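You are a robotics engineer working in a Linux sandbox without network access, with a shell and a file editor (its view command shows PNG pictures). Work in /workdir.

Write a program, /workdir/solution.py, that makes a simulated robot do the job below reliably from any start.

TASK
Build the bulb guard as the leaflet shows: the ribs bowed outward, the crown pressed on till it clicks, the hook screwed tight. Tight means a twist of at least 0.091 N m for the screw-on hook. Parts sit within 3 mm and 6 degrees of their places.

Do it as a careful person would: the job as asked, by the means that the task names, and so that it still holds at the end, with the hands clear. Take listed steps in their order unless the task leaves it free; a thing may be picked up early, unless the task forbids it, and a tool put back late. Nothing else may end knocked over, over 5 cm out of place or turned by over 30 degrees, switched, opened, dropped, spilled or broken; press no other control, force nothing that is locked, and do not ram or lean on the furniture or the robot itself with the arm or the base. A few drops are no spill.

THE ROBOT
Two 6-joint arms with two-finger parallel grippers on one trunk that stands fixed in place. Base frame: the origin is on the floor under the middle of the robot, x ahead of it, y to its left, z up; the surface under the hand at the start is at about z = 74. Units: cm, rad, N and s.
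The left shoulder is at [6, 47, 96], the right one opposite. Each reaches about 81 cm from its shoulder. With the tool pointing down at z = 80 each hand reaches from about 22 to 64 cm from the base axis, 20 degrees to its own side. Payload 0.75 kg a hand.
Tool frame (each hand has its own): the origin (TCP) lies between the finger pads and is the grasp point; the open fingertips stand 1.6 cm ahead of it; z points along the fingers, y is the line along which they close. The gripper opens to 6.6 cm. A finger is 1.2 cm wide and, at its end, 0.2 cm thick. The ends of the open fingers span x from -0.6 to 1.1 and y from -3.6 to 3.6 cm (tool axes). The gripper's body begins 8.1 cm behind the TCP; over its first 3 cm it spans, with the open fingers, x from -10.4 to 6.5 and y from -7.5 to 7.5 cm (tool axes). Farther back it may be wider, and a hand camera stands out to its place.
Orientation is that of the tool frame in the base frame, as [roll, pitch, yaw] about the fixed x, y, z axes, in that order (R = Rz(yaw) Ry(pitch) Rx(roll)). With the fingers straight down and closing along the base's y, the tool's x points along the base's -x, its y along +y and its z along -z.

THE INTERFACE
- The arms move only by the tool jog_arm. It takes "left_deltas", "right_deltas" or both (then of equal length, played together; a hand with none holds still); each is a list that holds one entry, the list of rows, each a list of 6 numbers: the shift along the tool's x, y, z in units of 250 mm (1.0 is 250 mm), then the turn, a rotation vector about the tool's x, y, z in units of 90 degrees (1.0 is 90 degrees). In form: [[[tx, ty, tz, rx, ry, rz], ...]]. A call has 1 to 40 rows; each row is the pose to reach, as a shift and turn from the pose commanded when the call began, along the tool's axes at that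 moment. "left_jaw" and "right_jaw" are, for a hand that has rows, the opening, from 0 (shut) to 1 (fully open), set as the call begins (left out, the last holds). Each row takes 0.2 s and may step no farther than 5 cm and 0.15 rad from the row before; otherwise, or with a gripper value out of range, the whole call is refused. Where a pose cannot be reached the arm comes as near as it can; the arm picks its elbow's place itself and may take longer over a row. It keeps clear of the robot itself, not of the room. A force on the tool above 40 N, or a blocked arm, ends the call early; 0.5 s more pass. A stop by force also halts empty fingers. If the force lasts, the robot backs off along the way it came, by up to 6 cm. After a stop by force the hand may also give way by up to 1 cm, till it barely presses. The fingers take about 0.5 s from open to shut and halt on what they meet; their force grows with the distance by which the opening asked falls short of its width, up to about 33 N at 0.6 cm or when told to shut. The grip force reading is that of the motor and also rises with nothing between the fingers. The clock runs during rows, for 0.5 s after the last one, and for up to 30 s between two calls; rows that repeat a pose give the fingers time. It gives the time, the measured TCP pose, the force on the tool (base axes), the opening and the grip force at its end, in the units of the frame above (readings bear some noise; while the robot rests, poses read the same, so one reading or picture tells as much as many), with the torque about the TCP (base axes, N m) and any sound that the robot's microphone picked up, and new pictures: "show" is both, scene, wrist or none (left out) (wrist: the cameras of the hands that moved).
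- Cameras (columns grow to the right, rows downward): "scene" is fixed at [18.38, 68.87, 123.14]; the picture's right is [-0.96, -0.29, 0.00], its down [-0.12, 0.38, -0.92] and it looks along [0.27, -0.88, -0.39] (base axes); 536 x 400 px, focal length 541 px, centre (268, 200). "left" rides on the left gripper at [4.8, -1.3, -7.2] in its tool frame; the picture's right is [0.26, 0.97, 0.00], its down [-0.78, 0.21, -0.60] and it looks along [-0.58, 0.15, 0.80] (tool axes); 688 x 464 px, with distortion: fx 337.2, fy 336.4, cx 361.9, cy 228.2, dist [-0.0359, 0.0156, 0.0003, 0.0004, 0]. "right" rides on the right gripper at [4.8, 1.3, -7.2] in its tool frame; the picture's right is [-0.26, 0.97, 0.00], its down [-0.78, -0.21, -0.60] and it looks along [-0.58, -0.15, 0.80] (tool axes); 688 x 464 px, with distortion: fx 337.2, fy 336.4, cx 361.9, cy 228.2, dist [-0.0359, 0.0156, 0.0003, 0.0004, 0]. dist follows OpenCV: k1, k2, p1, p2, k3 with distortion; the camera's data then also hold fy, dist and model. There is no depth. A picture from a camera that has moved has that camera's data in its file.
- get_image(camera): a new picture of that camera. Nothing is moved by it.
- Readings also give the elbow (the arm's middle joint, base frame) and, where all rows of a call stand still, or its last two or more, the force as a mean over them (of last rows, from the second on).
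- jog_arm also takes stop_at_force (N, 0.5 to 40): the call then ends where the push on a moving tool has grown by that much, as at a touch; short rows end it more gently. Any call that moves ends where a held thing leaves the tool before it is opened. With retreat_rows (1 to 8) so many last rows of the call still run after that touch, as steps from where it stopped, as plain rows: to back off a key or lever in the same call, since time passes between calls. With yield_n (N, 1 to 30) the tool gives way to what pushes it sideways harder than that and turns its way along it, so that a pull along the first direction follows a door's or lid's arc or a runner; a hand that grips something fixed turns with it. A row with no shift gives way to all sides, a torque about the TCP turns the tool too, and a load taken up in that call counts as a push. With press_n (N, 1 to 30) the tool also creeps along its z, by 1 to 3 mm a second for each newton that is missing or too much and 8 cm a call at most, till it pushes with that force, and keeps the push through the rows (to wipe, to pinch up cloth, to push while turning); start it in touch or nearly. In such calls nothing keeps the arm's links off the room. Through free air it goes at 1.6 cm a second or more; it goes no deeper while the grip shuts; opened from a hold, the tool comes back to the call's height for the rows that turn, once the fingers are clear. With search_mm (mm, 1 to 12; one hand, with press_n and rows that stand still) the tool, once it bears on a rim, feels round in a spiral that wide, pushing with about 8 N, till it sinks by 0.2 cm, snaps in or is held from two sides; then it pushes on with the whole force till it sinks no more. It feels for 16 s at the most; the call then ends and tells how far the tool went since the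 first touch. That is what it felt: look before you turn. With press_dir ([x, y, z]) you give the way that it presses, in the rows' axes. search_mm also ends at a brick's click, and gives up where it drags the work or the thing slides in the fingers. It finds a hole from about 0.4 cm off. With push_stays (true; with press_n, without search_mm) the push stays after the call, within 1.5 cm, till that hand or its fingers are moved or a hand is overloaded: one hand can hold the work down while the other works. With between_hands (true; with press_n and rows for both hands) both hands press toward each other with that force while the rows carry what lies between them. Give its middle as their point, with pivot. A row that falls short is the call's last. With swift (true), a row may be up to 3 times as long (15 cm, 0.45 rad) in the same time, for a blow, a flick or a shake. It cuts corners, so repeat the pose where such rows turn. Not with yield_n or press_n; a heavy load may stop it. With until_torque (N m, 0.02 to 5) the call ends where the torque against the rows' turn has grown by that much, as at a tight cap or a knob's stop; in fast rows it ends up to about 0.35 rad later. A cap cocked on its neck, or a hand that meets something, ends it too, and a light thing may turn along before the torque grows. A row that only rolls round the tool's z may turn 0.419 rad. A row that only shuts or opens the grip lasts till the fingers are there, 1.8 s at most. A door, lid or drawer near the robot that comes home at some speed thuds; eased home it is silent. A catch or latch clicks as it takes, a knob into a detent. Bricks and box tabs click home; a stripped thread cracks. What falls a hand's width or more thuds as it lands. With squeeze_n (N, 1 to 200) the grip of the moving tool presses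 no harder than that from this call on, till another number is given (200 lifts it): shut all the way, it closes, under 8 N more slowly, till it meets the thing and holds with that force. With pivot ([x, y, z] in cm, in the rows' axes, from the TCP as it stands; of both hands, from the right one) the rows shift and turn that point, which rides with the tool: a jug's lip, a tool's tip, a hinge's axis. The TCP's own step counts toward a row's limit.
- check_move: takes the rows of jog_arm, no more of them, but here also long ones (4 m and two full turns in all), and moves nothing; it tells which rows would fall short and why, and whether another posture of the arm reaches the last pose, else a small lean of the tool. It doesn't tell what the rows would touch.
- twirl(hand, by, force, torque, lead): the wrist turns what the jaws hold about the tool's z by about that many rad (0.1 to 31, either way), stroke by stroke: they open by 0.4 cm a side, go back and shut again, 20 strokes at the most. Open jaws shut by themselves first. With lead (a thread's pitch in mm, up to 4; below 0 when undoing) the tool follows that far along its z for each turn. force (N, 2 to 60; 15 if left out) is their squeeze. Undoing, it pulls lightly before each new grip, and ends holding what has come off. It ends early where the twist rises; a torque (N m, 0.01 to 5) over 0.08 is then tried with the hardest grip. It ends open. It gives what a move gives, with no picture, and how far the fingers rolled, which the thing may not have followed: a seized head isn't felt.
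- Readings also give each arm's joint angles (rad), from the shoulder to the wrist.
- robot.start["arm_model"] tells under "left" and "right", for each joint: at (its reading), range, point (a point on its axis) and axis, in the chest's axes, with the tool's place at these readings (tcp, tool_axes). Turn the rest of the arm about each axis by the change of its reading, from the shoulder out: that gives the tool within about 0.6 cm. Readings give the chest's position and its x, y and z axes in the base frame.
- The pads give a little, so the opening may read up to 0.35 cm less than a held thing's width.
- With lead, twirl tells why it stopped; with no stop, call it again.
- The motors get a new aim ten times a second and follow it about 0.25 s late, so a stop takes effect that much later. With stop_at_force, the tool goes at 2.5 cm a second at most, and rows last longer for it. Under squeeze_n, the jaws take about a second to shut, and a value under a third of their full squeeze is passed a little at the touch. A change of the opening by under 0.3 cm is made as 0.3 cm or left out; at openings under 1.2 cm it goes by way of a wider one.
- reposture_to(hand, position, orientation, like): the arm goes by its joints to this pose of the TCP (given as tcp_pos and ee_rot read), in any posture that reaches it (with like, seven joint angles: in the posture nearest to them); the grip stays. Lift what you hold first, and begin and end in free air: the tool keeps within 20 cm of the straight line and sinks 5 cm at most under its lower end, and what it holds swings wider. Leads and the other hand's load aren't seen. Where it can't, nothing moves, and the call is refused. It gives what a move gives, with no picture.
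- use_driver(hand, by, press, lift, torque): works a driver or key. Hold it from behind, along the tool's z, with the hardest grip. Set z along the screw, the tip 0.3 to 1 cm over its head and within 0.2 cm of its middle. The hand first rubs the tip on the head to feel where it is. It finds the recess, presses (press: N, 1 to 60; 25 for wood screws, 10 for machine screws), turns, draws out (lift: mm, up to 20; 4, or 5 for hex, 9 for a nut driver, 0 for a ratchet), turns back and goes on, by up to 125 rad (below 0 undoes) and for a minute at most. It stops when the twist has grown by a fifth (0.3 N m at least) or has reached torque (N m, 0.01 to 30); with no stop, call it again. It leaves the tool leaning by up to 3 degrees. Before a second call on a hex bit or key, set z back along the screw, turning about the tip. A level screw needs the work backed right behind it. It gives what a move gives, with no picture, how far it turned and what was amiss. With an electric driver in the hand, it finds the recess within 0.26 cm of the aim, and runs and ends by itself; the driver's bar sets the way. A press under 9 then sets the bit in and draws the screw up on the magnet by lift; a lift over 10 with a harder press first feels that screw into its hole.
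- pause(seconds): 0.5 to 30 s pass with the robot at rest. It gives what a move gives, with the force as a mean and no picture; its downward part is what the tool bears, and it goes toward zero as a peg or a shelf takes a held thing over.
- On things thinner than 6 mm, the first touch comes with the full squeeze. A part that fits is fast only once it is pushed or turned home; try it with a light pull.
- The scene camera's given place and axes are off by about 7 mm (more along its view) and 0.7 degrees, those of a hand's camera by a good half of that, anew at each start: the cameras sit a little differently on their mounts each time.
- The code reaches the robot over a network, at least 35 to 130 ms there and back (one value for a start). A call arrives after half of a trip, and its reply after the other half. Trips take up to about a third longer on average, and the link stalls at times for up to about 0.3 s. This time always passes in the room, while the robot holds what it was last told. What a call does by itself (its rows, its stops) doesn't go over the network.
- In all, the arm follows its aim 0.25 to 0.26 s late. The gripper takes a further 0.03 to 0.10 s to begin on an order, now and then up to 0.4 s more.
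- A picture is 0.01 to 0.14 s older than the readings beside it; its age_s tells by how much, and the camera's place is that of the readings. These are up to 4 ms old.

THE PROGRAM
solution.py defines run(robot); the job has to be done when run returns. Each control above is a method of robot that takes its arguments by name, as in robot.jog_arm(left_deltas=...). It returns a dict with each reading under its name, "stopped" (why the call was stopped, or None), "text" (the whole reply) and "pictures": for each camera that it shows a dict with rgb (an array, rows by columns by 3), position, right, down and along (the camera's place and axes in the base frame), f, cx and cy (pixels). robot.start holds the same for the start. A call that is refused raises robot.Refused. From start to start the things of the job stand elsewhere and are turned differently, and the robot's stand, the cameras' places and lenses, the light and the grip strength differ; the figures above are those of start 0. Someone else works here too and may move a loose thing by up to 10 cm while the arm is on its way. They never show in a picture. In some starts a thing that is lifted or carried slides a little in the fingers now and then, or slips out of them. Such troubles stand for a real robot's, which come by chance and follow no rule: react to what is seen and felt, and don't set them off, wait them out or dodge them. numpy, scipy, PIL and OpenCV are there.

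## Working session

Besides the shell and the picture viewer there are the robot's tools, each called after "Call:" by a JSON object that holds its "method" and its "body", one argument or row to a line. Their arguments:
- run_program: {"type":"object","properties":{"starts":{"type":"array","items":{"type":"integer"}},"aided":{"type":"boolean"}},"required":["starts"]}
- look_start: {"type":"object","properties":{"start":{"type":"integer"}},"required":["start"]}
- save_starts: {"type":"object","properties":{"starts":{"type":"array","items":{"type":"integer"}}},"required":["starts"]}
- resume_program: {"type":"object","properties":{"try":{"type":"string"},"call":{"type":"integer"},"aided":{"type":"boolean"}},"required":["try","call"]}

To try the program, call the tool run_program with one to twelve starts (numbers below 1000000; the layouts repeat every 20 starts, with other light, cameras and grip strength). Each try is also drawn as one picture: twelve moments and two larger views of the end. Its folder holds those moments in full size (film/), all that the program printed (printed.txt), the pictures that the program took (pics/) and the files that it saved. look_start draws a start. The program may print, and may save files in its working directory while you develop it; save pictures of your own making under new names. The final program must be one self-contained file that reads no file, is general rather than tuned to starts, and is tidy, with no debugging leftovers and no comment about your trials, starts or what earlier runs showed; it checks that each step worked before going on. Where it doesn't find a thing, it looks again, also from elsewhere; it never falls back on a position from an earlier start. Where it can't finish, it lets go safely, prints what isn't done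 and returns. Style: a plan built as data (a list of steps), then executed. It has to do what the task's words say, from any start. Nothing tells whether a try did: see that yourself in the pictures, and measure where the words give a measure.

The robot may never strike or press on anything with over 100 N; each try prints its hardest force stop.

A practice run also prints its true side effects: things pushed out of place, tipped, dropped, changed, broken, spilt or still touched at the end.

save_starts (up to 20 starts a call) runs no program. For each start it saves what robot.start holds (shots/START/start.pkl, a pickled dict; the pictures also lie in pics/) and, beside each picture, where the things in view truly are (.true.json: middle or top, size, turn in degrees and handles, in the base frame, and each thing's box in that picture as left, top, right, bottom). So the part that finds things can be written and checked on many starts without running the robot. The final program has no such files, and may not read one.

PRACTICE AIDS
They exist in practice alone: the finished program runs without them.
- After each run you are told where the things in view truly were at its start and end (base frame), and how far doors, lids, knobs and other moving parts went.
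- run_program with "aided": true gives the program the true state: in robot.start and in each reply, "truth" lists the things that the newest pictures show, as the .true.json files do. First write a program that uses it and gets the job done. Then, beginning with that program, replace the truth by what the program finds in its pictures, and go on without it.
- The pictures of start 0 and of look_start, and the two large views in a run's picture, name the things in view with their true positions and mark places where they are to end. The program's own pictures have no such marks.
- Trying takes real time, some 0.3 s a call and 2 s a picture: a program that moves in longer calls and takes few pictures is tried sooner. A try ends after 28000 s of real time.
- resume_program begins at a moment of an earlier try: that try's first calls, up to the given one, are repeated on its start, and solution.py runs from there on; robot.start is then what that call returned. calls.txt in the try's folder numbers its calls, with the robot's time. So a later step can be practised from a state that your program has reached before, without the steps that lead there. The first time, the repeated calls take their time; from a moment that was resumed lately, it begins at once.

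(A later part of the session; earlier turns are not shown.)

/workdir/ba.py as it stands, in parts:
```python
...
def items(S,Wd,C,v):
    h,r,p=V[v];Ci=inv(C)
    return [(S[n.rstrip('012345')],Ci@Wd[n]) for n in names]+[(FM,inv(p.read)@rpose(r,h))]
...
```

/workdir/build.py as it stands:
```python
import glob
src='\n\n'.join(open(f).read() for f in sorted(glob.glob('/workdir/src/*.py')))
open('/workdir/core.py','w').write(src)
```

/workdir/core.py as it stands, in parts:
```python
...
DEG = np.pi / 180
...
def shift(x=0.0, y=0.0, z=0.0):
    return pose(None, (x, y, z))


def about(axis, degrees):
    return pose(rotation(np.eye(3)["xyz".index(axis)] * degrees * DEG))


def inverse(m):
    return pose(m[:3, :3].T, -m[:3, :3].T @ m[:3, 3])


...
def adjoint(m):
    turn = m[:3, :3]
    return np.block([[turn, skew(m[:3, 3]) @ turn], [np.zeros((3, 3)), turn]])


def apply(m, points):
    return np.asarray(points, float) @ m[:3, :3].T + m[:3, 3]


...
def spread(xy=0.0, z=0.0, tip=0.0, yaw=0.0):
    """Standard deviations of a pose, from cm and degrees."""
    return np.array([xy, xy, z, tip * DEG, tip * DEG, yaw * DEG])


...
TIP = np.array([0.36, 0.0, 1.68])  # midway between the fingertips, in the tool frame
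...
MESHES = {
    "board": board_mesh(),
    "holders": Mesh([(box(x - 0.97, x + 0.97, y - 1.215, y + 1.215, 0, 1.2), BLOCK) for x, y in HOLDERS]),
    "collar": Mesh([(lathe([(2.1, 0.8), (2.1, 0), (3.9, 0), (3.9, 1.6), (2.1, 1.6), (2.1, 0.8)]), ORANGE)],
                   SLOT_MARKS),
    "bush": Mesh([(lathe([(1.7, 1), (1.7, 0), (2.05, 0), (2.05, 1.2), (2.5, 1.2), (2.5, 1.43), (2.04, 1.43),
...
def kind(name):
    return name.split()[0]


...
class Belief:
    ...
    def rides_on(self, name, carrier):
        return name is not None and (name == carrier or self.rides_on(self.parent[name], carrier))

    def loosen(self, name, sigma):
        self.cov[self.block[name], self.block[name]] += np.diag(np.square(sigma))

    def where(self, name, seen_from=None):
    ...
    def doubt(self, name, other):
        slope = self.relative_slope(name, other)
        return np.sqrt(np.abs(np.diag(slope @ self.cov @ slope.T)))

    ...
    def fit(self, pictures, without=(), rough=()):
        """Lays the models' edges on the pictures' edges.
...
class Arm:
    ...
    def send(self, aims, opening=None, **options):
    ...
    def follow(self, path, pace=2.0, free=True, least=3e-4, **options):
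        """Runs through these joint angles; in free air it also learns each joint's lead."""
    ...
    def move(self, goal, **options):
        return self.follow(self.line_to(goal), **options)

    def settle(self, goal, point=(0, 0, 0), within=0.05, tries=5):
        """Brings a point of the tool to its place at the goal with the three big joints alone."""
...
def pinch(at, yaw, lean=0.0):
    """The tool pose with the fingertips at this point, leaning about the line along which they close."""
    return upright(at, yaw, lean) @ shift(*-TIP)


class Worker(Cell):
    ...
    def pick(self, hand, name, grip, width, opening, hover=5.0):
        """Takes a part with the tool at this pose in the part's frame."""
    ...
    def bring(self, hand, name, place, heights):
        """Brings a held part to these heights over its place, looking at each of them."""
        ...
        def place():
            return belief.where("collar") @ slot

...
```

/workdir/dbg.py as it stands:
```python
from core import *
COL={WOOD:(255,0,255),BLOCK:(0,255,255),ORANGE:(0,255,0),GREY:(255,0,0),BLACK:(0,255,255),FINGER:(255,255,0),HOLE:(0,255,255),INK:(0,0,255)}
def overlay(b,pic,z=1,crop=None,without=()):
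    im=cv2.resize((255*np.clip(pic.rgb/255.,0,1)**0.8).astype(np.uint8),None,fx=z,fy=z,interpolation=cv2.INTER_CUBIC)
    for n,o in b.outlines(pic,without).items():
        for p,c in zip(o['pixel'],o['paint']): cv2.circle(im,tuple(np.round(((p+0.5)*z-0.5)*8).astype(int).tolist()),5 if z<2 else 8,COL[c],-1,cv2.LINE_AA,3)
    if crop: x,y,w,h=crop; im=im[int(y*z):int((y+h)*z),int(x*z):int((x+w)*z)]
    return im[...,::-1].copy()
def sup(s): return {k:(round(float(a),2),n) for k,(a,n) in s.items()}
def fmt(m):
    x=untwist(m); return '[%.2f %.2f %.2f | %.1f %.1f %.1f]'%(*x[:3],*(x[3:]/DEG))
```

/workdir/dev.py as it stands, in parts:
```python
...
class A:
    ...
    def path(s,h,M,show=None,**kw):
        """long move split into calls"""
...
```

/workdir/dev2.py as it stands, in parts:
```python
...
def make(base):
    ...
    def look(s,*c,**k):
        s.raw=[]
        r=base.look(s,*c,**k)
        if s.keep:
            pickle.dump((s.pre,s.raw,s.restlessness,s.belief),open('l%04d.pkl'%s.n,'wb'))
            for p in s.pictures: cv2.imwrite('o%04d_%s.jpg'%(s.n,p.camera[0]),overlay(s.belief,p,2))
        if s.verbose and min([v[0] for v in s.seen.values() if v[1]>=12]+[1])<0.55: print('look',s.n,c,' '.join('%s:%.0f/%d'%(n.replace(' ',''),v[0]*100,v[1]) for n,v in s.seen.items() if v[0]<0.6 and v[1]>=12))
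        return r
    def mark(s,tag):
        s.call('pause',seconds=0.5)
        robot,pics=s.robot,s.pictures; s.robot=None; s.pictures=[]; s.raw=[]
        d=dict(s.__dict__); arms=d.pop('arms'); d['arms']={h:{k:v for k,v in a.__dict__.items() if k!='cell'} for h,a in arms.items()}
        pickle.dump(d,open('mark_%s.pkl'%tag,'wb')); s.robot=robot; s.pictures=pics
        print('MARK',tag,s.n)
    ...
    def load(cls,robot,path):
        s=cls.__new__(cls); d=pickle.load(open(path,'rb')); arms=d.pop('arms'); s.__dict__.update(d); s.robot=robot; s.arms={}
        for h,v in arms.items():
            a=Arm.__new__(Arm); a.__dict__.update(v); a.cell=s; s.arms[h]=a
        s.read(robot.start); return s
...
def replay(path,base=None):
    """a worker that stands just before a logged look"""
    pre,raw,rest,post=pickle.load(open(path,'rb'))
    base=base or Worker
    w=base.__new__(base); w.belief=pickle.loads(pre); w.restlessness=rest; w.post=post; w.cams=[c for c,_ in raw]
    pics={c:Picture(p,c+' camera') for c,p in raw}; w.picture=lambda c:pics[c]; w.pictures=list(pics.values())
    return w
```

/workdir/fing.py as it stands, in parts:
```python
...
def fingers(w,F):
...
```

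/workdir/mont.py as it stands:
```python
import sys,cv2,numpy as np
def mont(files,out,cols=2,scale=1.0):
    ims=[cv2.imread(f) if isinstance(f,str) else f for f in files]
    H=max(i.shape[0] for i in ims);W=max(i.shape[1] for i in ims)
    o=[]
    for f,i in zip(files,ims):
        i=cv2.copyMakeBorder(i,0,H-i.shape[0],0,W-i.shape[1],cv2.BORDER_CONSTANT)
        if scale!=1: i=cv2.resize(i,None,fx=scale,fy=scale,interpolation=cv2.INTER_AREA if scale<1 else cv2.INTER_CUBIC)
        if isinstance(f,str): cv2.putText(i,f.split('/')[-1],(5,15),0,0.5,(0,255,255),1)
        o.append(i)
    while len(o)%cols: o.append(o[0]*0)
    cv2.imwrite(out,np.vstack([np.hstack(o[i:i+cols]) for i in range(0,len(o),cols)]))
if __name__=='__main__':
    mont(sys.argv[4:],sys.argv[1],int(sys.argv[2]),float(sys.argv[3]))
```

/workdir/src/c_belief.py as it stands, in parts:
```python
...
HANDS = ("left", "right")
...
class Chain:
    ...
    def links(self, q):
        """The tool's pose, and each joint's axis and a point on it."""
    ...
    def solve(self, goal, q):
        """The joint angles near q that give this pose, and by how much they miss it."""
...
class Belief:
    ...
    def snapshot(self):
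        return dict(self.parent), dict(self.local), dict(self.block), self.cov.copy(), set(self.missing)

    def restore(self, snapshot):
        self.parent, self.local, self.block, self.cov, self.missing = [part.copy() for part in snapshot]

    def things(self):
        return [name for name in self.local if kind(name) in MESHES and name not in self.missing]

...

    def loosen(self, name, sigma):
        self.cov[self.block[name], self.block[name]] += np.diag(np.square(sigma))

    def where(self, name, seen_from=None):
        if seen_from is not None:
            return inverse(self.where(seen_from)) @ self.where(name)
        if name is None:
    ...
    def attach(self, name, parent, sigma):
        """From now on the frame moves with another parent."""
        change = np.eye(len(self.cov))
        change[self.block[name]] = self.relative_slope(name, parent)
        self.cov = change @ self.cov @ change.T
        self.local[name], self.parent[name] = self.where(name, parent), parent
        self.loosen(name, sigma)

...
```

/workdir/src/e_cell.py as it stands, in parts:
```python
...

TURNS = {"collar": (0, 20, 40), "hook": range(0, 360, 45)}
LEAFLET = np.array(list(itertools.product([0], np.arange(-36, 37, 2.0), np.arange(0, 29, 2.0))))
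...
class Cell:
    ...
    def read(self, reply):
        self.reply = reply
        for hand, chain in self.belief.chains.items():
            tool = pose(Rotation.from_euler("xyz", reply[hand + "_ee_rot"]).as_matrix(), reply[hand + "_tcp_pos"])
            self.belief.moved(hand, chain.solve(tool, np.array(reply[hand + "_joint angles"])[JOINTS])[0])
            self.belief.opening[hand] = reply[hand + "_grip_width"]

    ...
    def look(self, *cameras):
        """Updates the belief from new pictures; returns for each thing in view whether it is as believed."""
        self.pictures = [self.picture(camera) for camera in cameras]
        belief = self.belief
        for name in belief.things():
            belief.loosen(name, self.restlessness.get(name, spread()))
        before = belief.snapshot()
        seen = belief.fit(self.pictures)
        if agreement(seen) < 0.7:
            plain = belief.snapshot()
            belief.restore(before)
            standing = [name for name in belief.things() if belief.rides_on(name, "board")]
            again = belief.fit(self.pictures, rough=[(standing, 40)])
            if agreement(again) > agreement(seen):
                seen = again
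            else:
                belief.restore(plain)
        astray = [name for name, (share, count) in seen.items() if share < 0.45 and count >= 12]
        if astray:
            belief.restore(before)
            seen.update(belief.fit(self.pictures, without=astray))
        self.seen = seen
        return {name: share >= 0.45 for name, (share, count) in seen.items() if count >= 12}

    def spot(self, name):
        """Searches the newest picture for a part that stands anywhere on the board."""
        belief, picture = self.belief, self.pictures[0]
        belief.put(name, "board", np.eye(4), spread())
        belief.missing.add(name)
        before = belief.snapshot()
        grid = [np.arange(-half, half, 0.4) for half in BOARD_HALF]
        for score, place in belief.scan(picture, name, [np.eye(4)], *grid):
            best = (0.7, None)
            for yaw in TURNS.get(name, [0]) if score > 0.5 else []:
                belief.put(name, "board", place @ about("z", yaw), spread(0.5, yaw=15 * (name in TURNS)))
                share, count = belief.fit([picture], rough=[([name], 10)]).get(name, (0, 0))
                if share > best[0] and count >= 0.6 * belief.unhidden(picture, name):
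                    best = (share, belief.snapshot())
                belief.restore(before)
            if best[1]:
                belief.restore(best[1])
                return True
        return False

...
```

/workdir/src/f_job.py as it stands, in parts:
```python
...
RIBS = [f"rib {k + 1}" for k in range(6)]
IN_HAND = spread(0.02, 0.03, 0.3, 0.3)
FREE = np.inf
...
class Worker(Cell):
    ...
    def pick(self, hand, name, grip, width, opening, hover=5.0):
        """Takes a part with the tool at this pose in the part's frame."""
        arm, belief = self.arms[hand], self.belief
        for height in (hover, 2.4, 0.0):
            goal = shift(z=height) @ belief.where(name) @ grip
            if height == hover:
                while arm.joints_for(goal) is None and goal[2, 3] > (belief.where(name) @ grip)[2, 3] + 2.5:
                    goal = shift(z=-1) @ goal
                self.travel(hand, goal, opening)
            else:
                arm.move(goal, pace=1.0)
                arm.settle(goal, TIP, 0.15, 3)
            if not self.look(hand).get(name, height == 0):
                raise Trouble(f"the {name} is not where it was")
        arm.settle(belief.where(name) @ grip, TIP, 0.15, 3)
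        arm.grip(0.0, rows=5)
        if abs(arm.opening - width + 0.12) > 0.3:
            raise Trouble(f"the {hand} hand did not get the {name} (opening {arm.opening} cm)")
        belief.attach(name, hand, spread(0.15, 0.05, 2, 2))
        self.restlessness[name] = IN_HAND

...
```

```bash
cd /workdir && head -40 runs/017_start2/printed.txt | cut -c1-240
```

```text
pre [-0.01  0.26  1.42]    call 88 jog_arm stopped in row 3 (left hand): it sank and bears again, or is held from two sides; c=m {'the left tool went since the first touch': [0.33, -0.3, -1.41]}
post [ 0.2  -0.86 -0.15]
rib 1 [-0.00 -0.00 -0.00 | 0.4 2.7 -0.5] (np.float64(0.8918918918918919), 74) [-10.99 0.94 0.00 | 0.0 -0.0 33.3]
pre [-0.02 -0.11  1.78]    call 117 jog_arm None {'the left tool went since the first touch': [-0.06, 0.06, -0.1]}
post [-0.05 -0.14  1.18]
pre [-0.15 -0.05  1.68]    call 125 jog_arm None {'the left tool went since the first touch': [0.11, -0.06, -0.11]}
post [-0.71 -0.36  1.36]
look 127 ('left',) rib1:0/30 collar:2/183 bush:4/141
pre [ 0.02 -0.09  1.67]    call 133 jog_arm None {'the left tool went since the first touch': [0.77, 0.31, -0.13]}
post [-0.57 -1.3   1.09]
look 135 ('left',) rib1:0/26 collar:3/170 bush:3/132
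pre [ 0.21 -0.16  1.05]    call 141 jog_arm stopped in row 3 (left hand): it sank and bears again, or is held from two sides; c=m {'the left tool went since the first touch': [-0.14, 0.0, -1.47]}
post [ 0.37  0.13 -0.45]
   call 143 jog_arm None {'heard': 'thud'}
look 144 ('left',) rib1:0/29 rib2:0/91 collar:3/166 bush:3/134
rib 2 [0.00 0.00 0.00 | 0.0 3.0 0.0] (np.float64(0.0), 91) [-11.04 0.88 0.00 | 0.0 -0.0 33.7]
look 160 ('left',) rib1:0/134 rib2:9/57 rib3:43/111 collar:6/217 bush:3/131
look 165 ('left',) rib1:0/129 rib2:7/41 rib3:50/109 collar:2/167 bush:2/115
pre [-0.09 -0.12  1.74]    call 171 jog_arm None {'the left tool went since the first touch': [-0.13, 0.18, -0.17]}
post [-0.04 -0.15 -0.58]
look 174 ('left',) rib1:1/120 rib2:0/84 rib3:5/86 collar:3/158 bush:7/126
rib 3 [-0.00 0.00 -0.00 | -0.0 3.0 -0.0] (np.float64(0.046511627906976744), 86) [-10.95 0.85 0.00 | 0.0 -0.0 32.9]
   call 175 jog_arm None {'heard': 'thud'}
MARK left 176
look 178 ('right',) holders:57/100 rib1:1/99 collar:33/27
look 180 ('right',) rib1:1/110 collar:17/29
look 182 ('right',) rib1:1/94 collar:20/30
look 187 ('right',) rib1:0/19 rib2:1/86 rib3:2/119 collar:6/149 bush:3/146
look 190 ('right',) rib1:0/19 rib2:1/88 rib3:2/126 collar:5/148 bush:3/141
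pre [-0.12 -0.2   1.2 ]    call 196 jog_arm None {'the right tool went since the first touch': [-0.05, 0.21, -0.25]}
post [-0.15  0.48 -0.61]
look 199 ('right',) rib1:0/47 rib2:0/67 rib3:2/117 rib4:11/91 collar:5/144 bush:2/152
rib 4 [0.00 -0.00 0.00 | -0.0 3.0 0.0] (np.float64(0.10989010989010989), 91) [-10.95 0.84 0.00 | 0.0 -0.0 32.9]
look 201 ('right',) rib1:0/51 rib4:10/59 collar:0/15
look 203 ('right',) rib1:2/41 rib4:13/70 collar:0/21
look 206 ('right',) rib1:3/33 rib4:19/58 collar:6/16
look 211 ('right',) rib1:0/95 rib2:0/114 rib4:40/25 collar:6/142 bush:3/148
look 216 ('right',) rib1:1/89 rib2:0/119 rib4:32/31 collar:5/146 bush:5/139
pre [-0.18  0.13  2.37]    call 222 jog_arm stopped in row 3 (right hand): it sank and bears again, or is held from two sides; c=m {'the right tool went since the first touch': [-0.72, 0.28, -1.1]}
post [ 0.33 -1.07  1.31]
```

View /workdir/runs/017_start2/film.png

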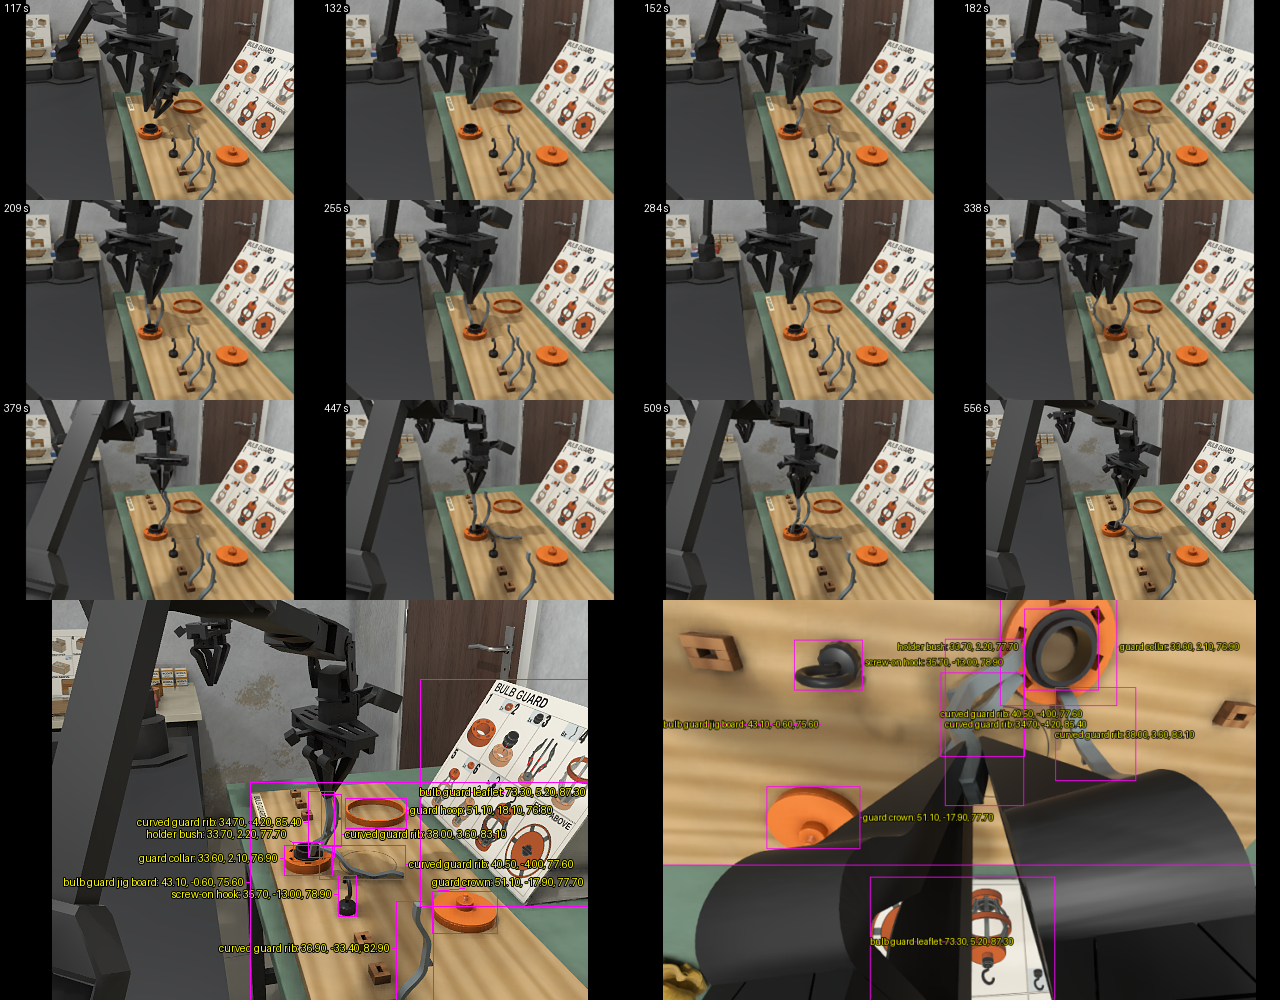

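```bash
cd /workdir && sed -n '112,128p' runs/017_start2/calls.txt | cut -c1-150; cat > t5.py <<'EOF'
from dev2 import *
import glob
for f in sorted(glob.glob('runs/017_start2/l01[0-4]*.pkl')):
    w=replay(f); b=w.belief
    if not b.rides_on('rib 2','left'): continue
    b.loosen('collar',spread(.8,yaw=8)); b.loosen('rib 2',spread(.3,.1,2,1))
    s=b.fit(w.pictures,rough=[(['collar','bush'],40)])
    sl=b.where('collar')@about('z',60)@shift(3,0,1.6)
    print(f[-8:],fmt(b.where('collar','board')),'foot',fmt(inverse(sl)@b.where('rib 2')),'hand',fmt(b.where('rib 2','left')),{k:round(v[0],2) for k,v in s.items() if k in('collar','rib 2')})
EOF
python3 t5.py
```

```text
112 188.1 s jog_arm
113 189.0 s jog_arm
114 189.9 s jog_arm
115 190.9 s jog_arm
116 191.9 s jog_arm
117 209.4 s jog_arm
118 210.6 s jog_arm
119 210.7 s get_image
120 212.7 s jog_arm
121 213.9 s jog_arm
122 215.1 s jog_arm
123 216.0 s jog_arm
124 217.0 s jog_arm
125 234.5 s jog_arm
126 235.9 s jog_arm
127 235.9 s get_image
128 238.8 s jog_arm
0104.pkl [-10.99 0.95 0.00 | 0.0 -0.0 33.3] foot [22.43 -6.51 1.60 | 3.2 3.1 -93.3] hand [0.41 -0.67 14.16 | -126.6 -126.3 -0.1] {'rib 2': np.float64(0.82)}
0106.pkl [-10.99 0.94 0.00 | 0.0 -0.0 33.4] foot [0.22 -0.26 1.93 | -0.9 0.1 -0.5] hand [0.40 -0.72 14.16 | -126.4 -126.5 -0.6] {'rib 2': np.float64(0.86), 'collar': np.float64(0.77)}
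0111.pkl [-10.99 0.95 0.00 | 0.0 -0.0 33.3] foot [-0.05 0.04 0.65 | -0.8 -0.4 0.1] hand [0.40 -0.74 14.17 | -126.3 -126.5 -0.6] {'rib 2': np.float64(0.88), 'collar': np.float64(0.8)}
0119.pkl [-11.06 0.80 0.00 | 0.0 -0.0 34.0] foot [-0.04 -0.44 0.15 | -3.6 -0.1 -0.1] hand [-0.03 -0.78 14.17 | -127.1 -127.1 -2.9] {'rib 2': np.float64(0.85), 'collar': np.float64(0.78)}
0127.pkl [-10.26 0.70 0.00 | 0.0 -0.0 33.0] foot [-0.04 -0.41 0.58 | -6.2 1.5 4.7] hand [-0.53 -0.96 14.10 | 126.4 126.9 6.2] {'rib 2': np.float64(0.77), 'collar': np.float64(0.72)}
0135.pkl [-9.61 0.38 0.00 | 0.0 -0.0 27.9] foot [-0.56 0.01 0.50 | -9.0 4.6 10.7] hand [-0.57 -1.22 14.03 | -127.1 -127.2 -7.8] {'rib 2': np.float64(0.8), 'collar': np.float64(0.75)}
```

```bash
cd /workdir && cat > solution.py <<'EOF'
import sys; sys.path.insert(0,'/workdir')
from dev2 import *
def run(robot):
    w=make(Worker).load(robot,'/workdir/runs/014_start2/mark_bush.pkl'); b=w.belief; h='left'; a=w.arms[h]; n='rib 1'
    g=pinch((2.2,0,7.0),0)
    w.pick(h,n,g,1.0,3.0,hover=8); print(a.opening,fmt(b.where(n,h)))
    a.move(b.where(n)@shift(z=3.2)@b.where(h,n),pace=.7); w.look(h); print(fmt(b.where(n,h)),b.doubt(n,h)*[10,10,10,57,57,57])
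    w.mark('held')
    for az in (150,90,30):
        slot=w.slot(az); place=lambda: b.where('collar')@slot
        rel=lambda: fmt(inverse(place())@b.where(n))
        w.bring(h,n,place,(3.3,2.1))
        for i in range(3):
            a.settle(shift(z=1.75)@place()@b.where(h,n),b.where(n,h)[:3,3],0.06,5); print('pre',rel())
            t=w.reply['time']; a.send([a.aim]*3,press_n=6,search_mm=3); print('post',rel(),'%.1f s'%(w.reply['time']-t))
            b.loosen(n,spread(.3,.1,1.5,1)); b.loosen('collar',spread(.3,yaw=3)); w.look(h); print('seen',rel(),fmt(b.where(n,h)),fmt(b.where('collar','board')))
            a.move(shift(z=2.6-b.where(n,'collar')[2,3])@a.tool,pace=.5)
            b.loosen(n,spread(.1,.1,.5,.5)); b.loosen('collar',spread(.3,yaw=3)); w.look(h)
            a.move(shift(z=2.1)@place()@b.where(h,n),pace=1); w.look(h)
        a.move(shift(z=2)@a.tool)
EOF
```

```text
(no output)
```

Call:
{"method": "resume_program", "body": {
  "try": "014_start2",
  "call": 68
}}

```text
start 2: the program ran to its end; ended at 410 s after 121 calls; force stops 0; side effects: guard rib1 is still touched; picture: runs/018_start2/film.png
truly, at the start (base frame, cm): guard collar middle [43.1, -0.6, 76.9], turned -92.0 degrees; holder bush middle [36.0, 12.6, 77.3], turned -92.0 degrees; curved guard rib middle [39.4, 20.0, 82.9], turned -2.0 degrees; curved guard rib middle [39.6, 26.2, 82.9], turned -2.0 degrees; curved guard rib middle [39.8, 32.4, 82.9], turned -2.0 degrees; curved guard rib middle [37.2, -21.0, 82.9], turned -2.0 degrees; curved guard rib middle [37.0, -27.2, 82.9], turned -2.0 degrees; curved guard rib middle [36.9, -33.4, 82.9], turned -2.0 degrees; guard hoop middle [51.1, 18.1, 76.8], turned -92.0 degrees; guard crown middle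 [51.1, -17.9, 77.7], turned -92.0 degrees; screw-on hook middle [35.7, -13.0, 78.9], turned -92.0 degrees; bulb guard jig board middle [43.1, -0.6, 75.6], turned -92.0 degrees; bulb guard leaflet middle [73.3, 5.2, 87.3], turned -93.0 degrees
truly, at the end (base frame, cm): guard collar middle [29.6, -0.8, 89.8], turned 135.0 degrees; holder bush middle [30.3, -0.4, 90.0], turned -72.0 degrees; curved guard rib middle [36.2, 3.3, 88.1], turned 33.0 degrees; curved guard rib middle [39.6, 26.2, 82.9], turned -2.0 degrees; curved guard rib middle [37.2, -21.0, 82.9], turned -2.0 degrees; curved guard rib middle [37.0, -27.2, 82.9], turned -2.0 degrees; curved guard rib middle [36.9, -33.4, 82.9], turned -2.0 degrees; guard hoop middle [51.1, 18.1, 76.8], turned -92.0 degrees; guard crown middle [51.1, -17.9, 77.7], turned -92.0 degrees; screw-on hook middle [35.7, -13.0, 78.9], turned -92.0 degrees; bulb guard jig board middle [43.1, -0.6, 75.6], turned -92.0 degrees; bulb guard leaflet middle [73.3, 5.2, 87.3], turned -93.0 degrees
rib1:8/209 collar:0/218 bush:1/103
seen [-0.39 -0.29 -3.34 | -0.3 1.8 0.5] [2.49 -0.03 8.52 | -0.4 180.0 0.4] [-11.02 1.02 0.00 | 0.0 -0.0 33.3]
look 131 ('left',) rib1:20/235 collar:0/154 bush:8/86
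look 133 ('left',) rib1:16/231 collar:0/157 bush:10/89
pre [0.00 0.02 1.77 | 0.3 -0.3 -0.2]
   call 136 jog_arm stopped in row 3 (left hand): it sank and bears again, or is held from two sides; c=m {'the left tool went since the first touch': [0.15, -0.16, -1.52]}
post [-0.46 -0.31 -4.78 | -0.0 0.8 0.0] 9.5 s
look 137 ('left',) rib1:5/190 collar:0/274 bush:1/158
seen [-0.44 -0.36 -4.78 | -0.0 0.9 0.0] [2.49 -0.03 8.52 | -0.4 180.0 0.4] [-11.02 1.02 0.00 | 0.0 -0.0 33.2]
look 139 ('left',) rib1:6/232 collar:0/165 bush:11/103
look 141 ('left',) rib1:12/240 collar:0/141 bush:5/74
pre [0.01 -0.03 1.78 | -0.2 -0.4 -0.4]
   call 146 jog_arm stopped in row 3 (left hand): it sank and bears again, or is held from two sides; c=m {'the left tool went since the first touch': [-0.28, 0.23, -1.66]}
post [-0.33 0.17 -6.36 | -0.4 2.6 -0.1] 10.0 s
look 147 ('left',) rib1:7/168 collar:0/310 bush:1/161
seen [-0.32 0.11 -6.36 | -0.4 2.7 -0.1] [2.49 -0.03 8.52 | -0.4 180.0 0.5] [-11.02 1.02 0.00 | 0.0 -0.0 33.2]
look 149 ('left',) rib1:6/239 collar:0/157 bush:12/89
look 151 ('left',) rib1:9/230 collar:0/161 bush:14/96
look 154 ('left',) rib1:19/251 collar:0/130 bush:15/75
look 158 ('left',) rib1:20/222 collar:0/137 bush:12/76
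pre [-0.00 -0.02 1.79 | 0.5 0.1 -0.9]
post [0.05 0.11 -5.96 | 0.2 0.1 -0.8] 12.5 s
look 162 ('left',) rib1:17/163 collar:0/288 bush:1/149
seen [0.07 0.12 -6.01 | 0.2 0.2 -0.9] [2.49 -0.03 8.52 | -0.4 180.0 0.5] [-11.02 1.02 0.00 | 0.0 -0.0 33.2]
look 164 ('left',) rib1:20/238 collar:0/156 bush:3/90
look 166 ('left',) rib1:18/244 collar:0/156 bush:16/87
pre [0.03 -0.01 1.63 | -0.5 0.1 0.4]
post [-0.04 -0.59 -5.11 | -2.1 0.2 0.4] 12.6 s
look 173 ('left',) rib1:23/197 collar:0/280 bush:2/160
seen [-0.00 -0.65 -5.14 | -2.1 0.3 0.4] [2.49 -0.04 8.52 | -0.4 180.0 0.5] [-11.03 1.02 0.00 | 0.0 -0.0 33.2]
look 175 ('left',) rib1:22/227 collar:0/156 bush:16/90
look 177 ('left',) rib1:18/237 collar:0/152 bush:15/88
pre [0.04 -0.10 1.80 | -0.0 -0.1 -0.2]
post [0.11 -0.42 -4.97 | -1.4 -0.2 0.0] 12.6 s
look 184 ('left',) rib1:22/167 collar:0/270 bush:1/145
seen [0.16 -0.43 -5.03 | -1.4 -0.2 -0.1] [2.49 -0.04 8.52 | -0.4 180.0 0.5] [-11.03 1.02 0.00 | 0.0 -0.0 33.2]
look 186 ('left',) rib1:20/246 collar:0/151 bush:15/92
look 188 ('left',) rib1:18/234 collar:0/150 bush:13/82
```

```bash
cd /workdir && head -24 runs/018_start2/printed.txt | cut -c1-200; ls runs/018_start2/o*.jpg | head -12 | tr '\n' ' '; python3 mont.py my/a.png 3 0.42 $(ls runs/018_start2/o*.jpg | head -12)
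```

```text
0.88 [2.49 0.00 8.51 | 0.1 179.9 0.3]
[2.48 -0.05 8.56 | 0.5 -180.0 -0.7] [0.26 0.2  0.12 0.1  0.14 0.42]
MARK held 80
look 82 ('left',) rib1:50/261 left:29/86
look 86 ('left',) rib1:53/259 left:28/86
pre [-0.01 0.05 1.74 | 0.0 -0.1 -0.4]
   call 90 jog_arm stopped in row 3 (left hand): it sank and bears again, or is held from two sides; c=m {'the left tool went since the first touch': [-0.77, -0.17, -1.49]}
post [0.13 0.86 -1.53 | 1.0 1.2 -0.5] 14.9 s
look 91 ('left',) rib1:7/219 collar:1/158 bush:2/66 left:31/85
seen [0.11 0.74 -1.54 | 1.0 1.4 -0.5] [2.49 -0.03 8.52 | -0.3 180.0 0.4] [-11.03 1.01 0.00 | 0.0 -0.0 33.3]
look 93 ('left',) rib1:11/229 collar:0/123 bush:2/56 left:22/86
look 95 ('left',) rib1:10/231 collar:1/122 bush:0/70 left:24/87
pre [-0.05 -0.08 1.76 | -0.1 0.0 0.1]
   call 101 jog_arm stopped in row 3 (left hand): it sank and bears again, or is held from two sides; c=m {'the left tool went since the first touch': [-0.32, 0.08, -0.73]}
post [-0.59 0.57 -2.29 | 1.0 1.8 -0.3] 9.4 s
look 102 ('left',) rib1:5/218 collar:0/206 bush:1/114 left:33/128
seen [-0.61 0.45 -2.28 | 1.1 2.0 -0.2] [2.49 -0.03 8.52 | -0.3 180.0 0.4] [-11.03 1.01 0.00 | 0.0 -0.0 33.3]
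look 104 ('left',) rib1:12/224 collar:0/157 bush:9/95 left:28/85
look 106 ('left',) rib1:13/235 collar:1/135 bush:1/72 left:25/85
pre [0.02 0.02 1.75 | 0.2 -0.2 0.2]
   call 111 jog_arm stopped in row 3 (left hand): it sank and bears again, or is held from two sides; c=m {'the left tool went since the first touch': [-0.04, 0.01, -0.6]}
post [-0.19 0.09 -2.80 | 0.6 0.9 0.1] 7.9 s
look 112 ('left',) rib1:7/211 collar:0/212 bush:1/106 left:43/86
seen [-0.17 0.02 -2.81 | 0.6 1.0 0.2] [2.49 -0.03 8.52 | -0.3 180.0 0.4] [-11.03 1.01 0.00 | 0.0 -0.0 33.3]
runs/018_start2/o0070_l.jpg runs/018_start2/o0074_l.jpg runs/018_start2/o0076_l.jpg runs/018_start2/o0079_l.jpg runs/018_start2/o0082_l.jpg runs/018_start2/o0086_l.jpg runs/018_start2/o0091_l.jpg runs/018_start2/o0093_l.jpg runs/018_start2/o0095_l.jpg runs/018_start2/o0102_l.jpg runs/018_start2/o0104_l.jpg runs/018_start2/o0106_l.jpg 
```

View /workdir/my/a.png

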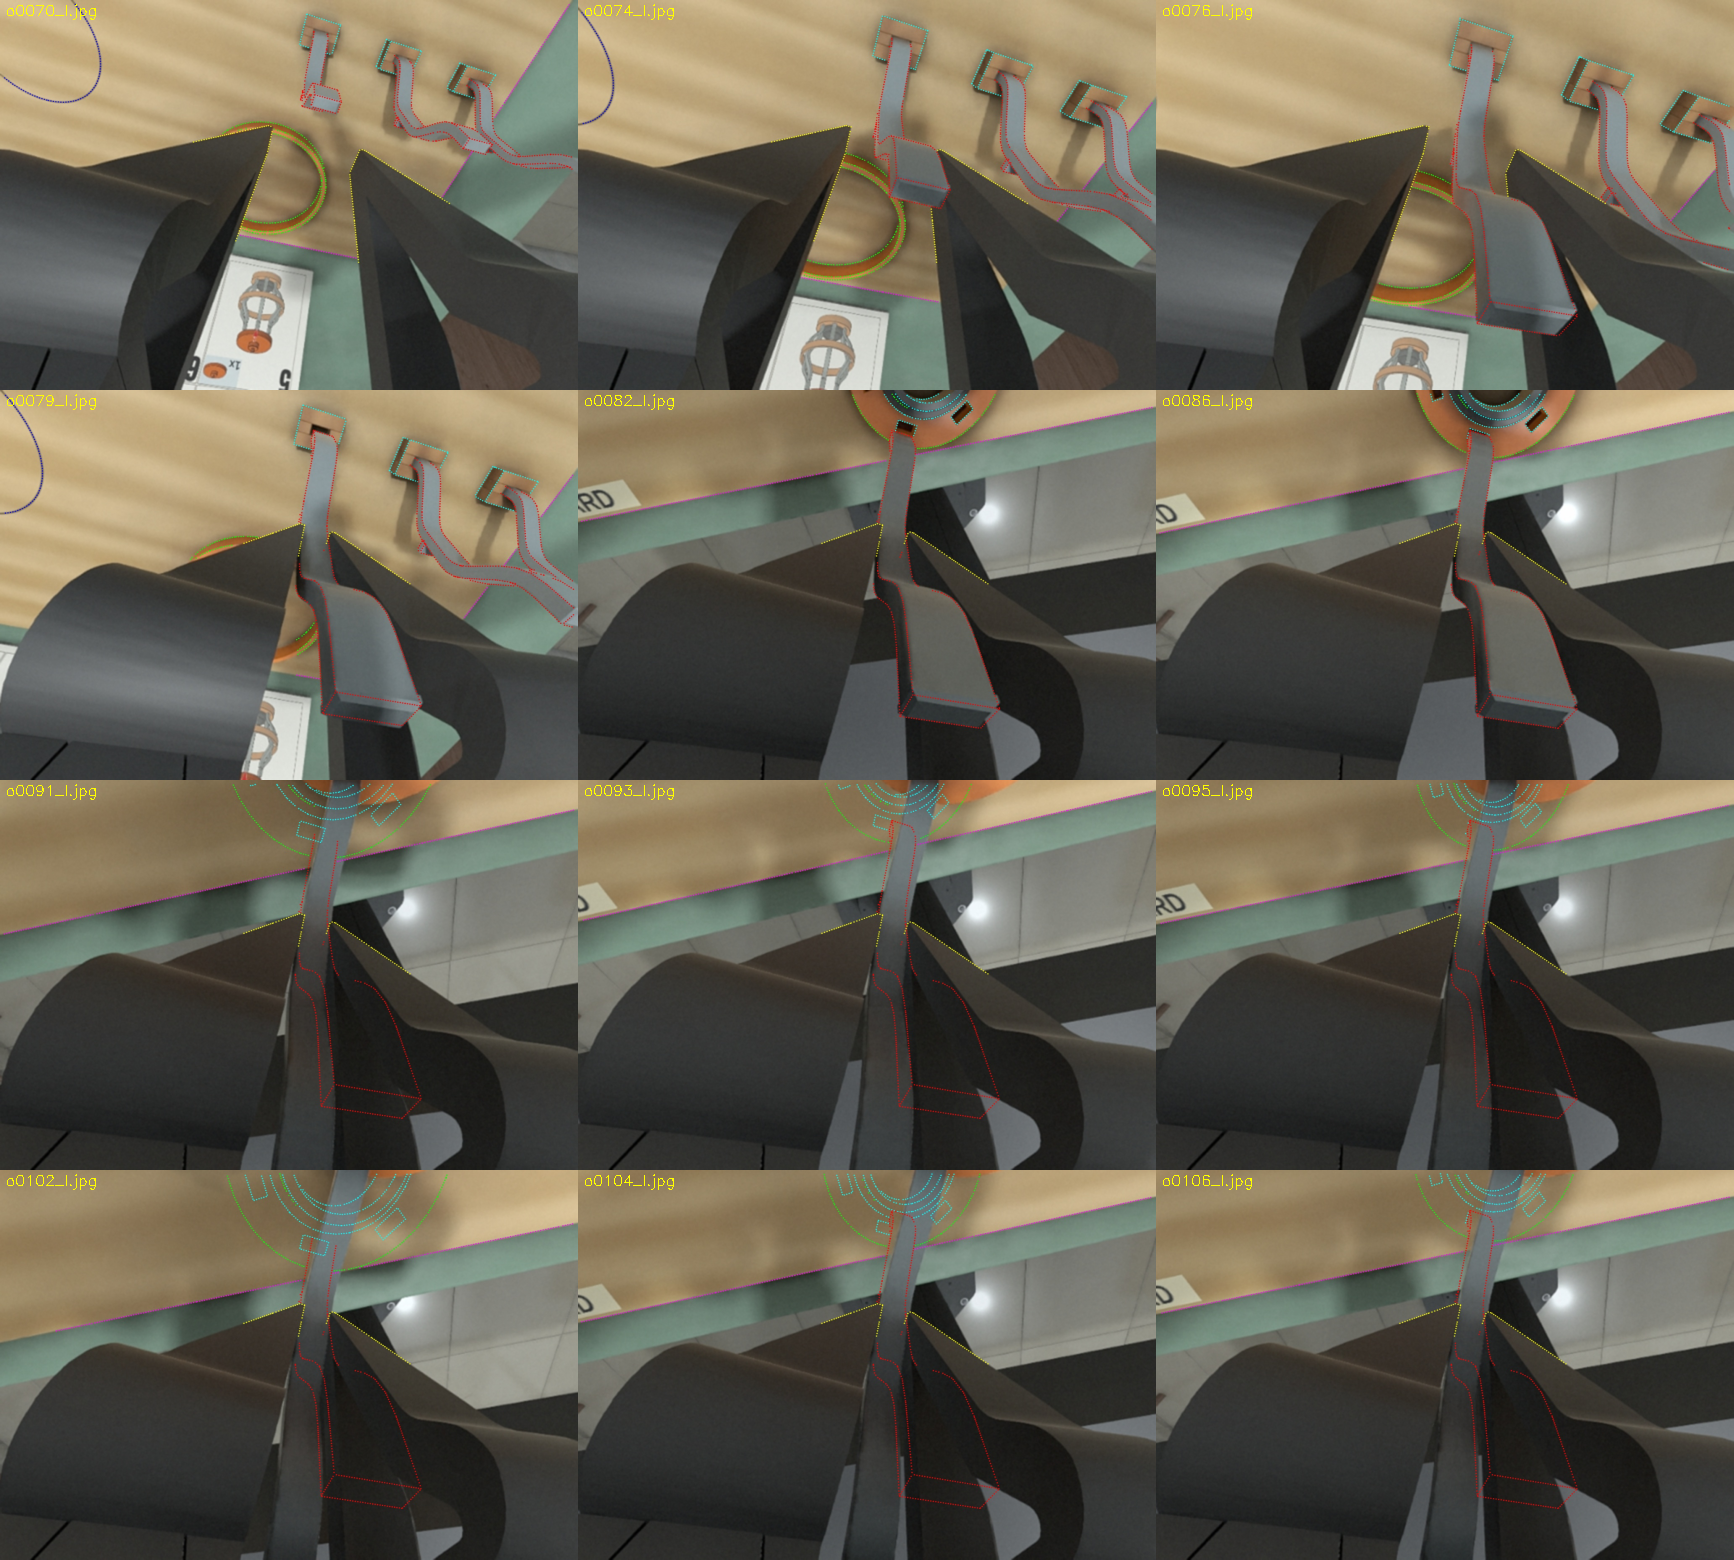

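```bash
cd /workdir && python3 - <<'EOF'
p='src/c_belief.py'; s=open(p).read()
s=s.replace('''    def loosen(self, name, sigma):
        self.cov[self.block[name], self.block[name]] += np.diag(np.square(sigma))
''','''    def loosen(self, name, sigma):
        """Allows for unseen motion; that of a held part is given at the fingertips, in the tool's axes."""
        held = kind(name) in MESHES and self.parent[name] in HANDS
        lever = adjoint(inverse(self.local[name]) @ shift(*TIP)) if held else np.eye(6)
        self.cov[self.block[name], self.block[name]] += lever @ np.diag(np.square(sigma)) @ lever.T
''')
open(p,'w').write(s)
p='src/e_cell.py'; s=open(p).read()
a=s.index('        astray = [name for name, (share, count) in seen.items()'); e=s.index('    def spot(self')
s=s[:a]+'''        astray = [name for name, (share, count) in seen.items() if share < FOUND and count >= 12]
        if astray:
            belief.restore(before)
            seen.update(belief.fit(self.pictures, without=astray))
            for name in astray:
                if belief.parent[name] not in astray and name not in ("board", "holders", *HANDS):
                    seen.update(self.trace(name))
        self.seen = seen
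        return {name: share >= FOUND for name, (share, count) in seen.items() if count >= 12}

    def trace(self, name):
        """Looks for a part near where it was believed: nudged where it stands, or turned in the fingers."""
        belief = self.belief
        before = belief.snapshot()
        family = [n for n in belief.things() if belief.rides_on(n, name)]
        for scale, span in ((0.4, 10), (1, 24), (2, 50)):
            belief.loosen(name, scale * (SLIDING if belief.parent[name] in HANDS else NUDGED))
            seen = belief.fit(self.pictures, rough=[(family, span)])
            if seen.get(name, (0, 0))[0] > FOUND + 0.1:
                return {n: seen[n] for n in family if n in seen}
            belief.restore(before)
        return {}

'''+s[e:]
s=s.replace('''TURNS = {''','''FOUND = 0.45
NUDGED = spread(0.6, yaw=6)
SLIDING = np.array([0.2, 0.02, 0.3, 0.5 * DEG, 5 * DEG, 1 * DEG])
TURNS = {''')
open(p,'w').write(s)
p='src/f_job.py'; s=open(p).read()
s=s.replace('IN_HAND = spread(0.02, 0.03, 0.3, 0.3)','IN_HAND = SLIDING / 15')
s=s.replace('belief.attach(name, hand, spread(0.15, 0.05, 2, 2))','belief.attach(name, hand, np.array([0.1, 0.2, 0.05, 2 * DEG, 1 * DEG, 2 * DEG]))')
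open(p,'w').write(s)
EOF
python3 build.py
cat > solution.py <<'EOF'
import sys; sys.path.insert(0,'/workdir')
from dev2 import *
def run(robot):
    w=make(Worker).load(robot,'/workdir/runs/014_start2/mark_bush.pkl'); b=w.belief; h='left'; a=w.arms[h]; n='rib 1'
    g=pinch((0.75,0,11.2),0)
    w.pick(h,n,g,1.0,3.0,hover=5); print(a.opening,fmt(b.where(n,h)))
    a.move(b.where(n)@shift(z=3.2)@b.where(h,n),pace=.7); w.look(h); print(fmt(b.where(n,h)),b.doubt(n,h)*[10,10,10,57,57,57])
    slot=w.slot(90); place=lambda: b.where('collar')@slot@shift(z=1.35)
    rel=lambda: fmt(inverse(place())@b.where(n))
    w.bring(h,n,place,(2.0,.7)); print(rel(),b.doubt(n,'collar')*[10,10,10,57,57,57],w.seen)
    w.mark('held')
    w.restlessness['collar']=spread(.03,yaw=.3)
    foot=lambda: b.where(n,h)[:3,3]
    for i in range(14):
        a.settle(shift(z=.3)@place()@b.where(h,n),foot(),0.1,3); s='up '+rel()
        target=apply(place(),(0,0,-.3)); at=b.where(n)[:3,3]
        _,axes,points=a.chain.links(a.angles+b.local[h+' joints'])
        step=np.linalg.solve(np.cross(axes,at-points)[:3].T,target-at)
        a.follow([a.angles+np.r_[step,0,0,0]],pace=.2,free=False); s+=' down '+rel()
        w.look(h); print(s,'seen',rel(),'hand',fmt(b.where(n,h))[:18],fmt(b.where('collar','board'))[:13])
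EOF
```

```text
(no output)
```

Call:
{"method": "resume_program", "body": {
  "try": "014_start2",
  "call": 68
}}

```text
start 2: the program ran to its end; ended at 207 s after 72 calls; force stops 0; side effects: guard rib1 is still touched; picture: runs/019_start2/film.png
truly, at the start (base frame, cm): guard collar middle [43.1, -0.6, 76.9], turned -92.0 degrees; holder bush middle [36.0, 12.6, 77.3], turned -92.0 degrees; curved guard rib middle [39.4, 20.0, 82.9], turned -2.0 degrees; curved guard rib middle [39.6, 26.2, 82.9], turned -2.0 degrees; curved guard rib middle [39.8, 32.4, 82.9], turned -2.0 degrees; curved guard rib middle [37.2, -21.0, 82.9], turned -2.0 degrees; curved guard rib middle [37.0, -27.2, 82.9], turned -2.0 degrees; curved guard rib middle [36.9, -33.4, 82.9], turned -2.0 degrees; guard hoop middle [51.1, 18.1, 76.8], turned -92.0 degrees; guard crown middle [51.1, -17.9, 77.7], turned -92.0 degrees; screw-on hook middle [35.7, -13.0, 78.9], turned -92.0 degrees; bulb guard jig board middle [43.1, -0.6, 75.6], turned -92.0 degrees; bulb guard leaflet middle [73.3, 5.2, 87.3], turned -93.0 degrees
truly, at the end (base frame, cm): guard collar middle [32.5, 1.4, 76.9], turned -88.0 degrees; holder bush middle [32.6, 1.3, 77.7], turned 32.0 degrees; curved guard rib middle [32.6, 5.5, 84.6], turned 93.0 degrees; curved guard rib middle [37.2, -21.0, 82.9], turned -2.0 degrees; curved guard rib middle [37.0, -27.2, 82.9], turned -2.0 degrees; curved guard rib middle [36.9, -33.4, 82.9], turned -2.0 degrees; guard hoop middle [51.1, 18.1, 76.8], turned -92.0 degrees; guard crown middle [51.1, -17.9, 77.7], turned -92.0 degrees; screw-on hook middle [35.7, -13.0, 78.9], turned -92.0 degrees; bulb guard jig board middle [43.1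, -0.6, 75.6], turned -92.0 degrees; bulb guard leaflet middle [73.3, 5.2, 87.3], turned -93.0 degrees
0.47 0.25 0.61 0.18 0.3  0.51] {'board': (np.float64(0.978494623655914), 93), 'rib 1': (np.float64(0.6666666666666666), 96), 'collar': (np.float64(0.7131782945736435), 129), 'hoop': (np.float64(0.991869918699187), 123), 'bush': (np.float64(0.6436781609195402), 87), 'left': (np.float64(0.9174311926605505), 109)}
MARK held 82
up [-0.00 0.02 0.27 | 0.1 -0.6 -0.0] down [-0.16 -0.06 -0.07 | 0.2 -0.7 -0.0] seen [-0.05 -0.08 -0.12 | 0.2 -0.6 0.0] hand [1.04 0.01 12.77 | [-10.99 0.92 
up [-0.23 -0.15 0.48 | -0.2 -0.0 -0.1] down [0.03 0.05 -0.38 | 0.3 -0.8 -0.1] seen [0.02 -0.01 -0.44 | 0.3 -0.7 -0.0] hand [1.05 0.01 12.78 | [-10.96 0.91 
up [-0.04 -0.01 0.32 | -0.0 -0.2 -0.1] down [0.01 -0.01 -0.12 | 0.2 -0.5 -0.1] seen [-0.06 -0.07 -0.15 | 0.1 -0.3 -0.1] hand [1.07 0.02 12.78 | [-10.94 0.96 
up [0.02 0.05 0.34 | -0.0 -0.2 -0.1] down [0.09 0.04 -0.35 | 0.3 -0.6 -0.0] seen [0.02 -0.04 -0.27 | 0.2 -0.5 -0.1] hand [1.08 0.02 12.78 | [-10.93 1.01 
up [0.03 0.06 0.32 | -0.0 -0.1 -0.1] down [-0.05 -0.06 0.06 | 0.1 -0.3 -0.0] seen [-0.12 -0.10 -0.10 | 0.0 -0.1 -0.1] hand [1.08 0.03 12.79 | [-10.91 1.08 
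up [0.08 0.03 0.29 | -0.0 -0.1 0.1] down [0.08 0.02 -0.26 | 0.2 -0.5 0.1] seen [-0.03 -0.04 -0.29 | 0.1 -0.2 -0.0] hand [1.09 0.03 12.79 | [-10.89 1.13 
up [-0.02 0.03 0.25 | -0.1 -0.0 -0.1] down [0.03 0.00 -0.23 | 0.1 -0.4 0.1] seen [-0.03 -0.05 -0.23 | 0.1 -0.3 0.0] hand [1.08 0.03 12.79 | [-10.88 1.21 
up [0.05 0.05 0.34 | -0.1 -0.2 -0.0] down [0.11 0.01 -0.41 | 0.3 -0.7 0.1] seen [-0.01 -0.06 -0.48 | 0.2 -0.6 0.1] hand [1.07 0.04 12.79 | [-10.85 1.28 
up [0.05 -0.07 0.28 | -0.0 -0.1 0.1] down [0.03 -0.12 -0.05 | 0.1 -0.4 0.1] seen [-0.08 -0.10 -0.12 | -0.0 -0.3 0.3] hand [1.06 0.04 12.79 | [-10.78 1.36 
up [0.02 -0.14 0.24 | -0.3 -0.2 0.6] down [0.00 -0.14 0.01 | -0.2 -0.3 0.7] seen [-0.08 -0.22 -0.02 | -0.2 -0.2 0.6] hand [1.06 0.04 12.79 | [-10.77 1.43 
up [0.09 0.02 0.31 | -0.3 -0.2 0.6] down [-0.03 -0.06 -0.41 | -0.1 -0.5 0.5] seen [-0.01 -0.05 -0.46 | -0.1 -0.5 0.8] hand [1.05 0.05 12.79 | [-10.71 1.47 
up [0.04 0.01 0.25 | -0.4 -0.0 0.7] down [-0.16 -0.10 -0.02 | -0.3 0.0 0.7] seen [-0.21 -0.19 -0.04 | -0.3 0.1 0.8] hand [1.06 0.05 12.79 | [-10.70 1.53 
up [-0.04 -0.15 0.25 | -0.5 -0.1 0.7] down [-0.10 -0.20 -0.02 | -0.4 -0.3 0.7] seen [-0.10 -0.29 -0.05 | -0.4 -0.2 0.6] hand [1.05 0.05 12.79 | [-10.70 1.55 
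up [0.02 -0.05 0.27 | -0.5 -0.0 0.5] down [-0.19 -0.15 -0.02 | -0.5 -0.1 0.6] seen [-0.19 -0.23 -0.06 | -0.4 0.0 0.6] hand [1.05 0.06 12.79 | [-10.70 1.58
```

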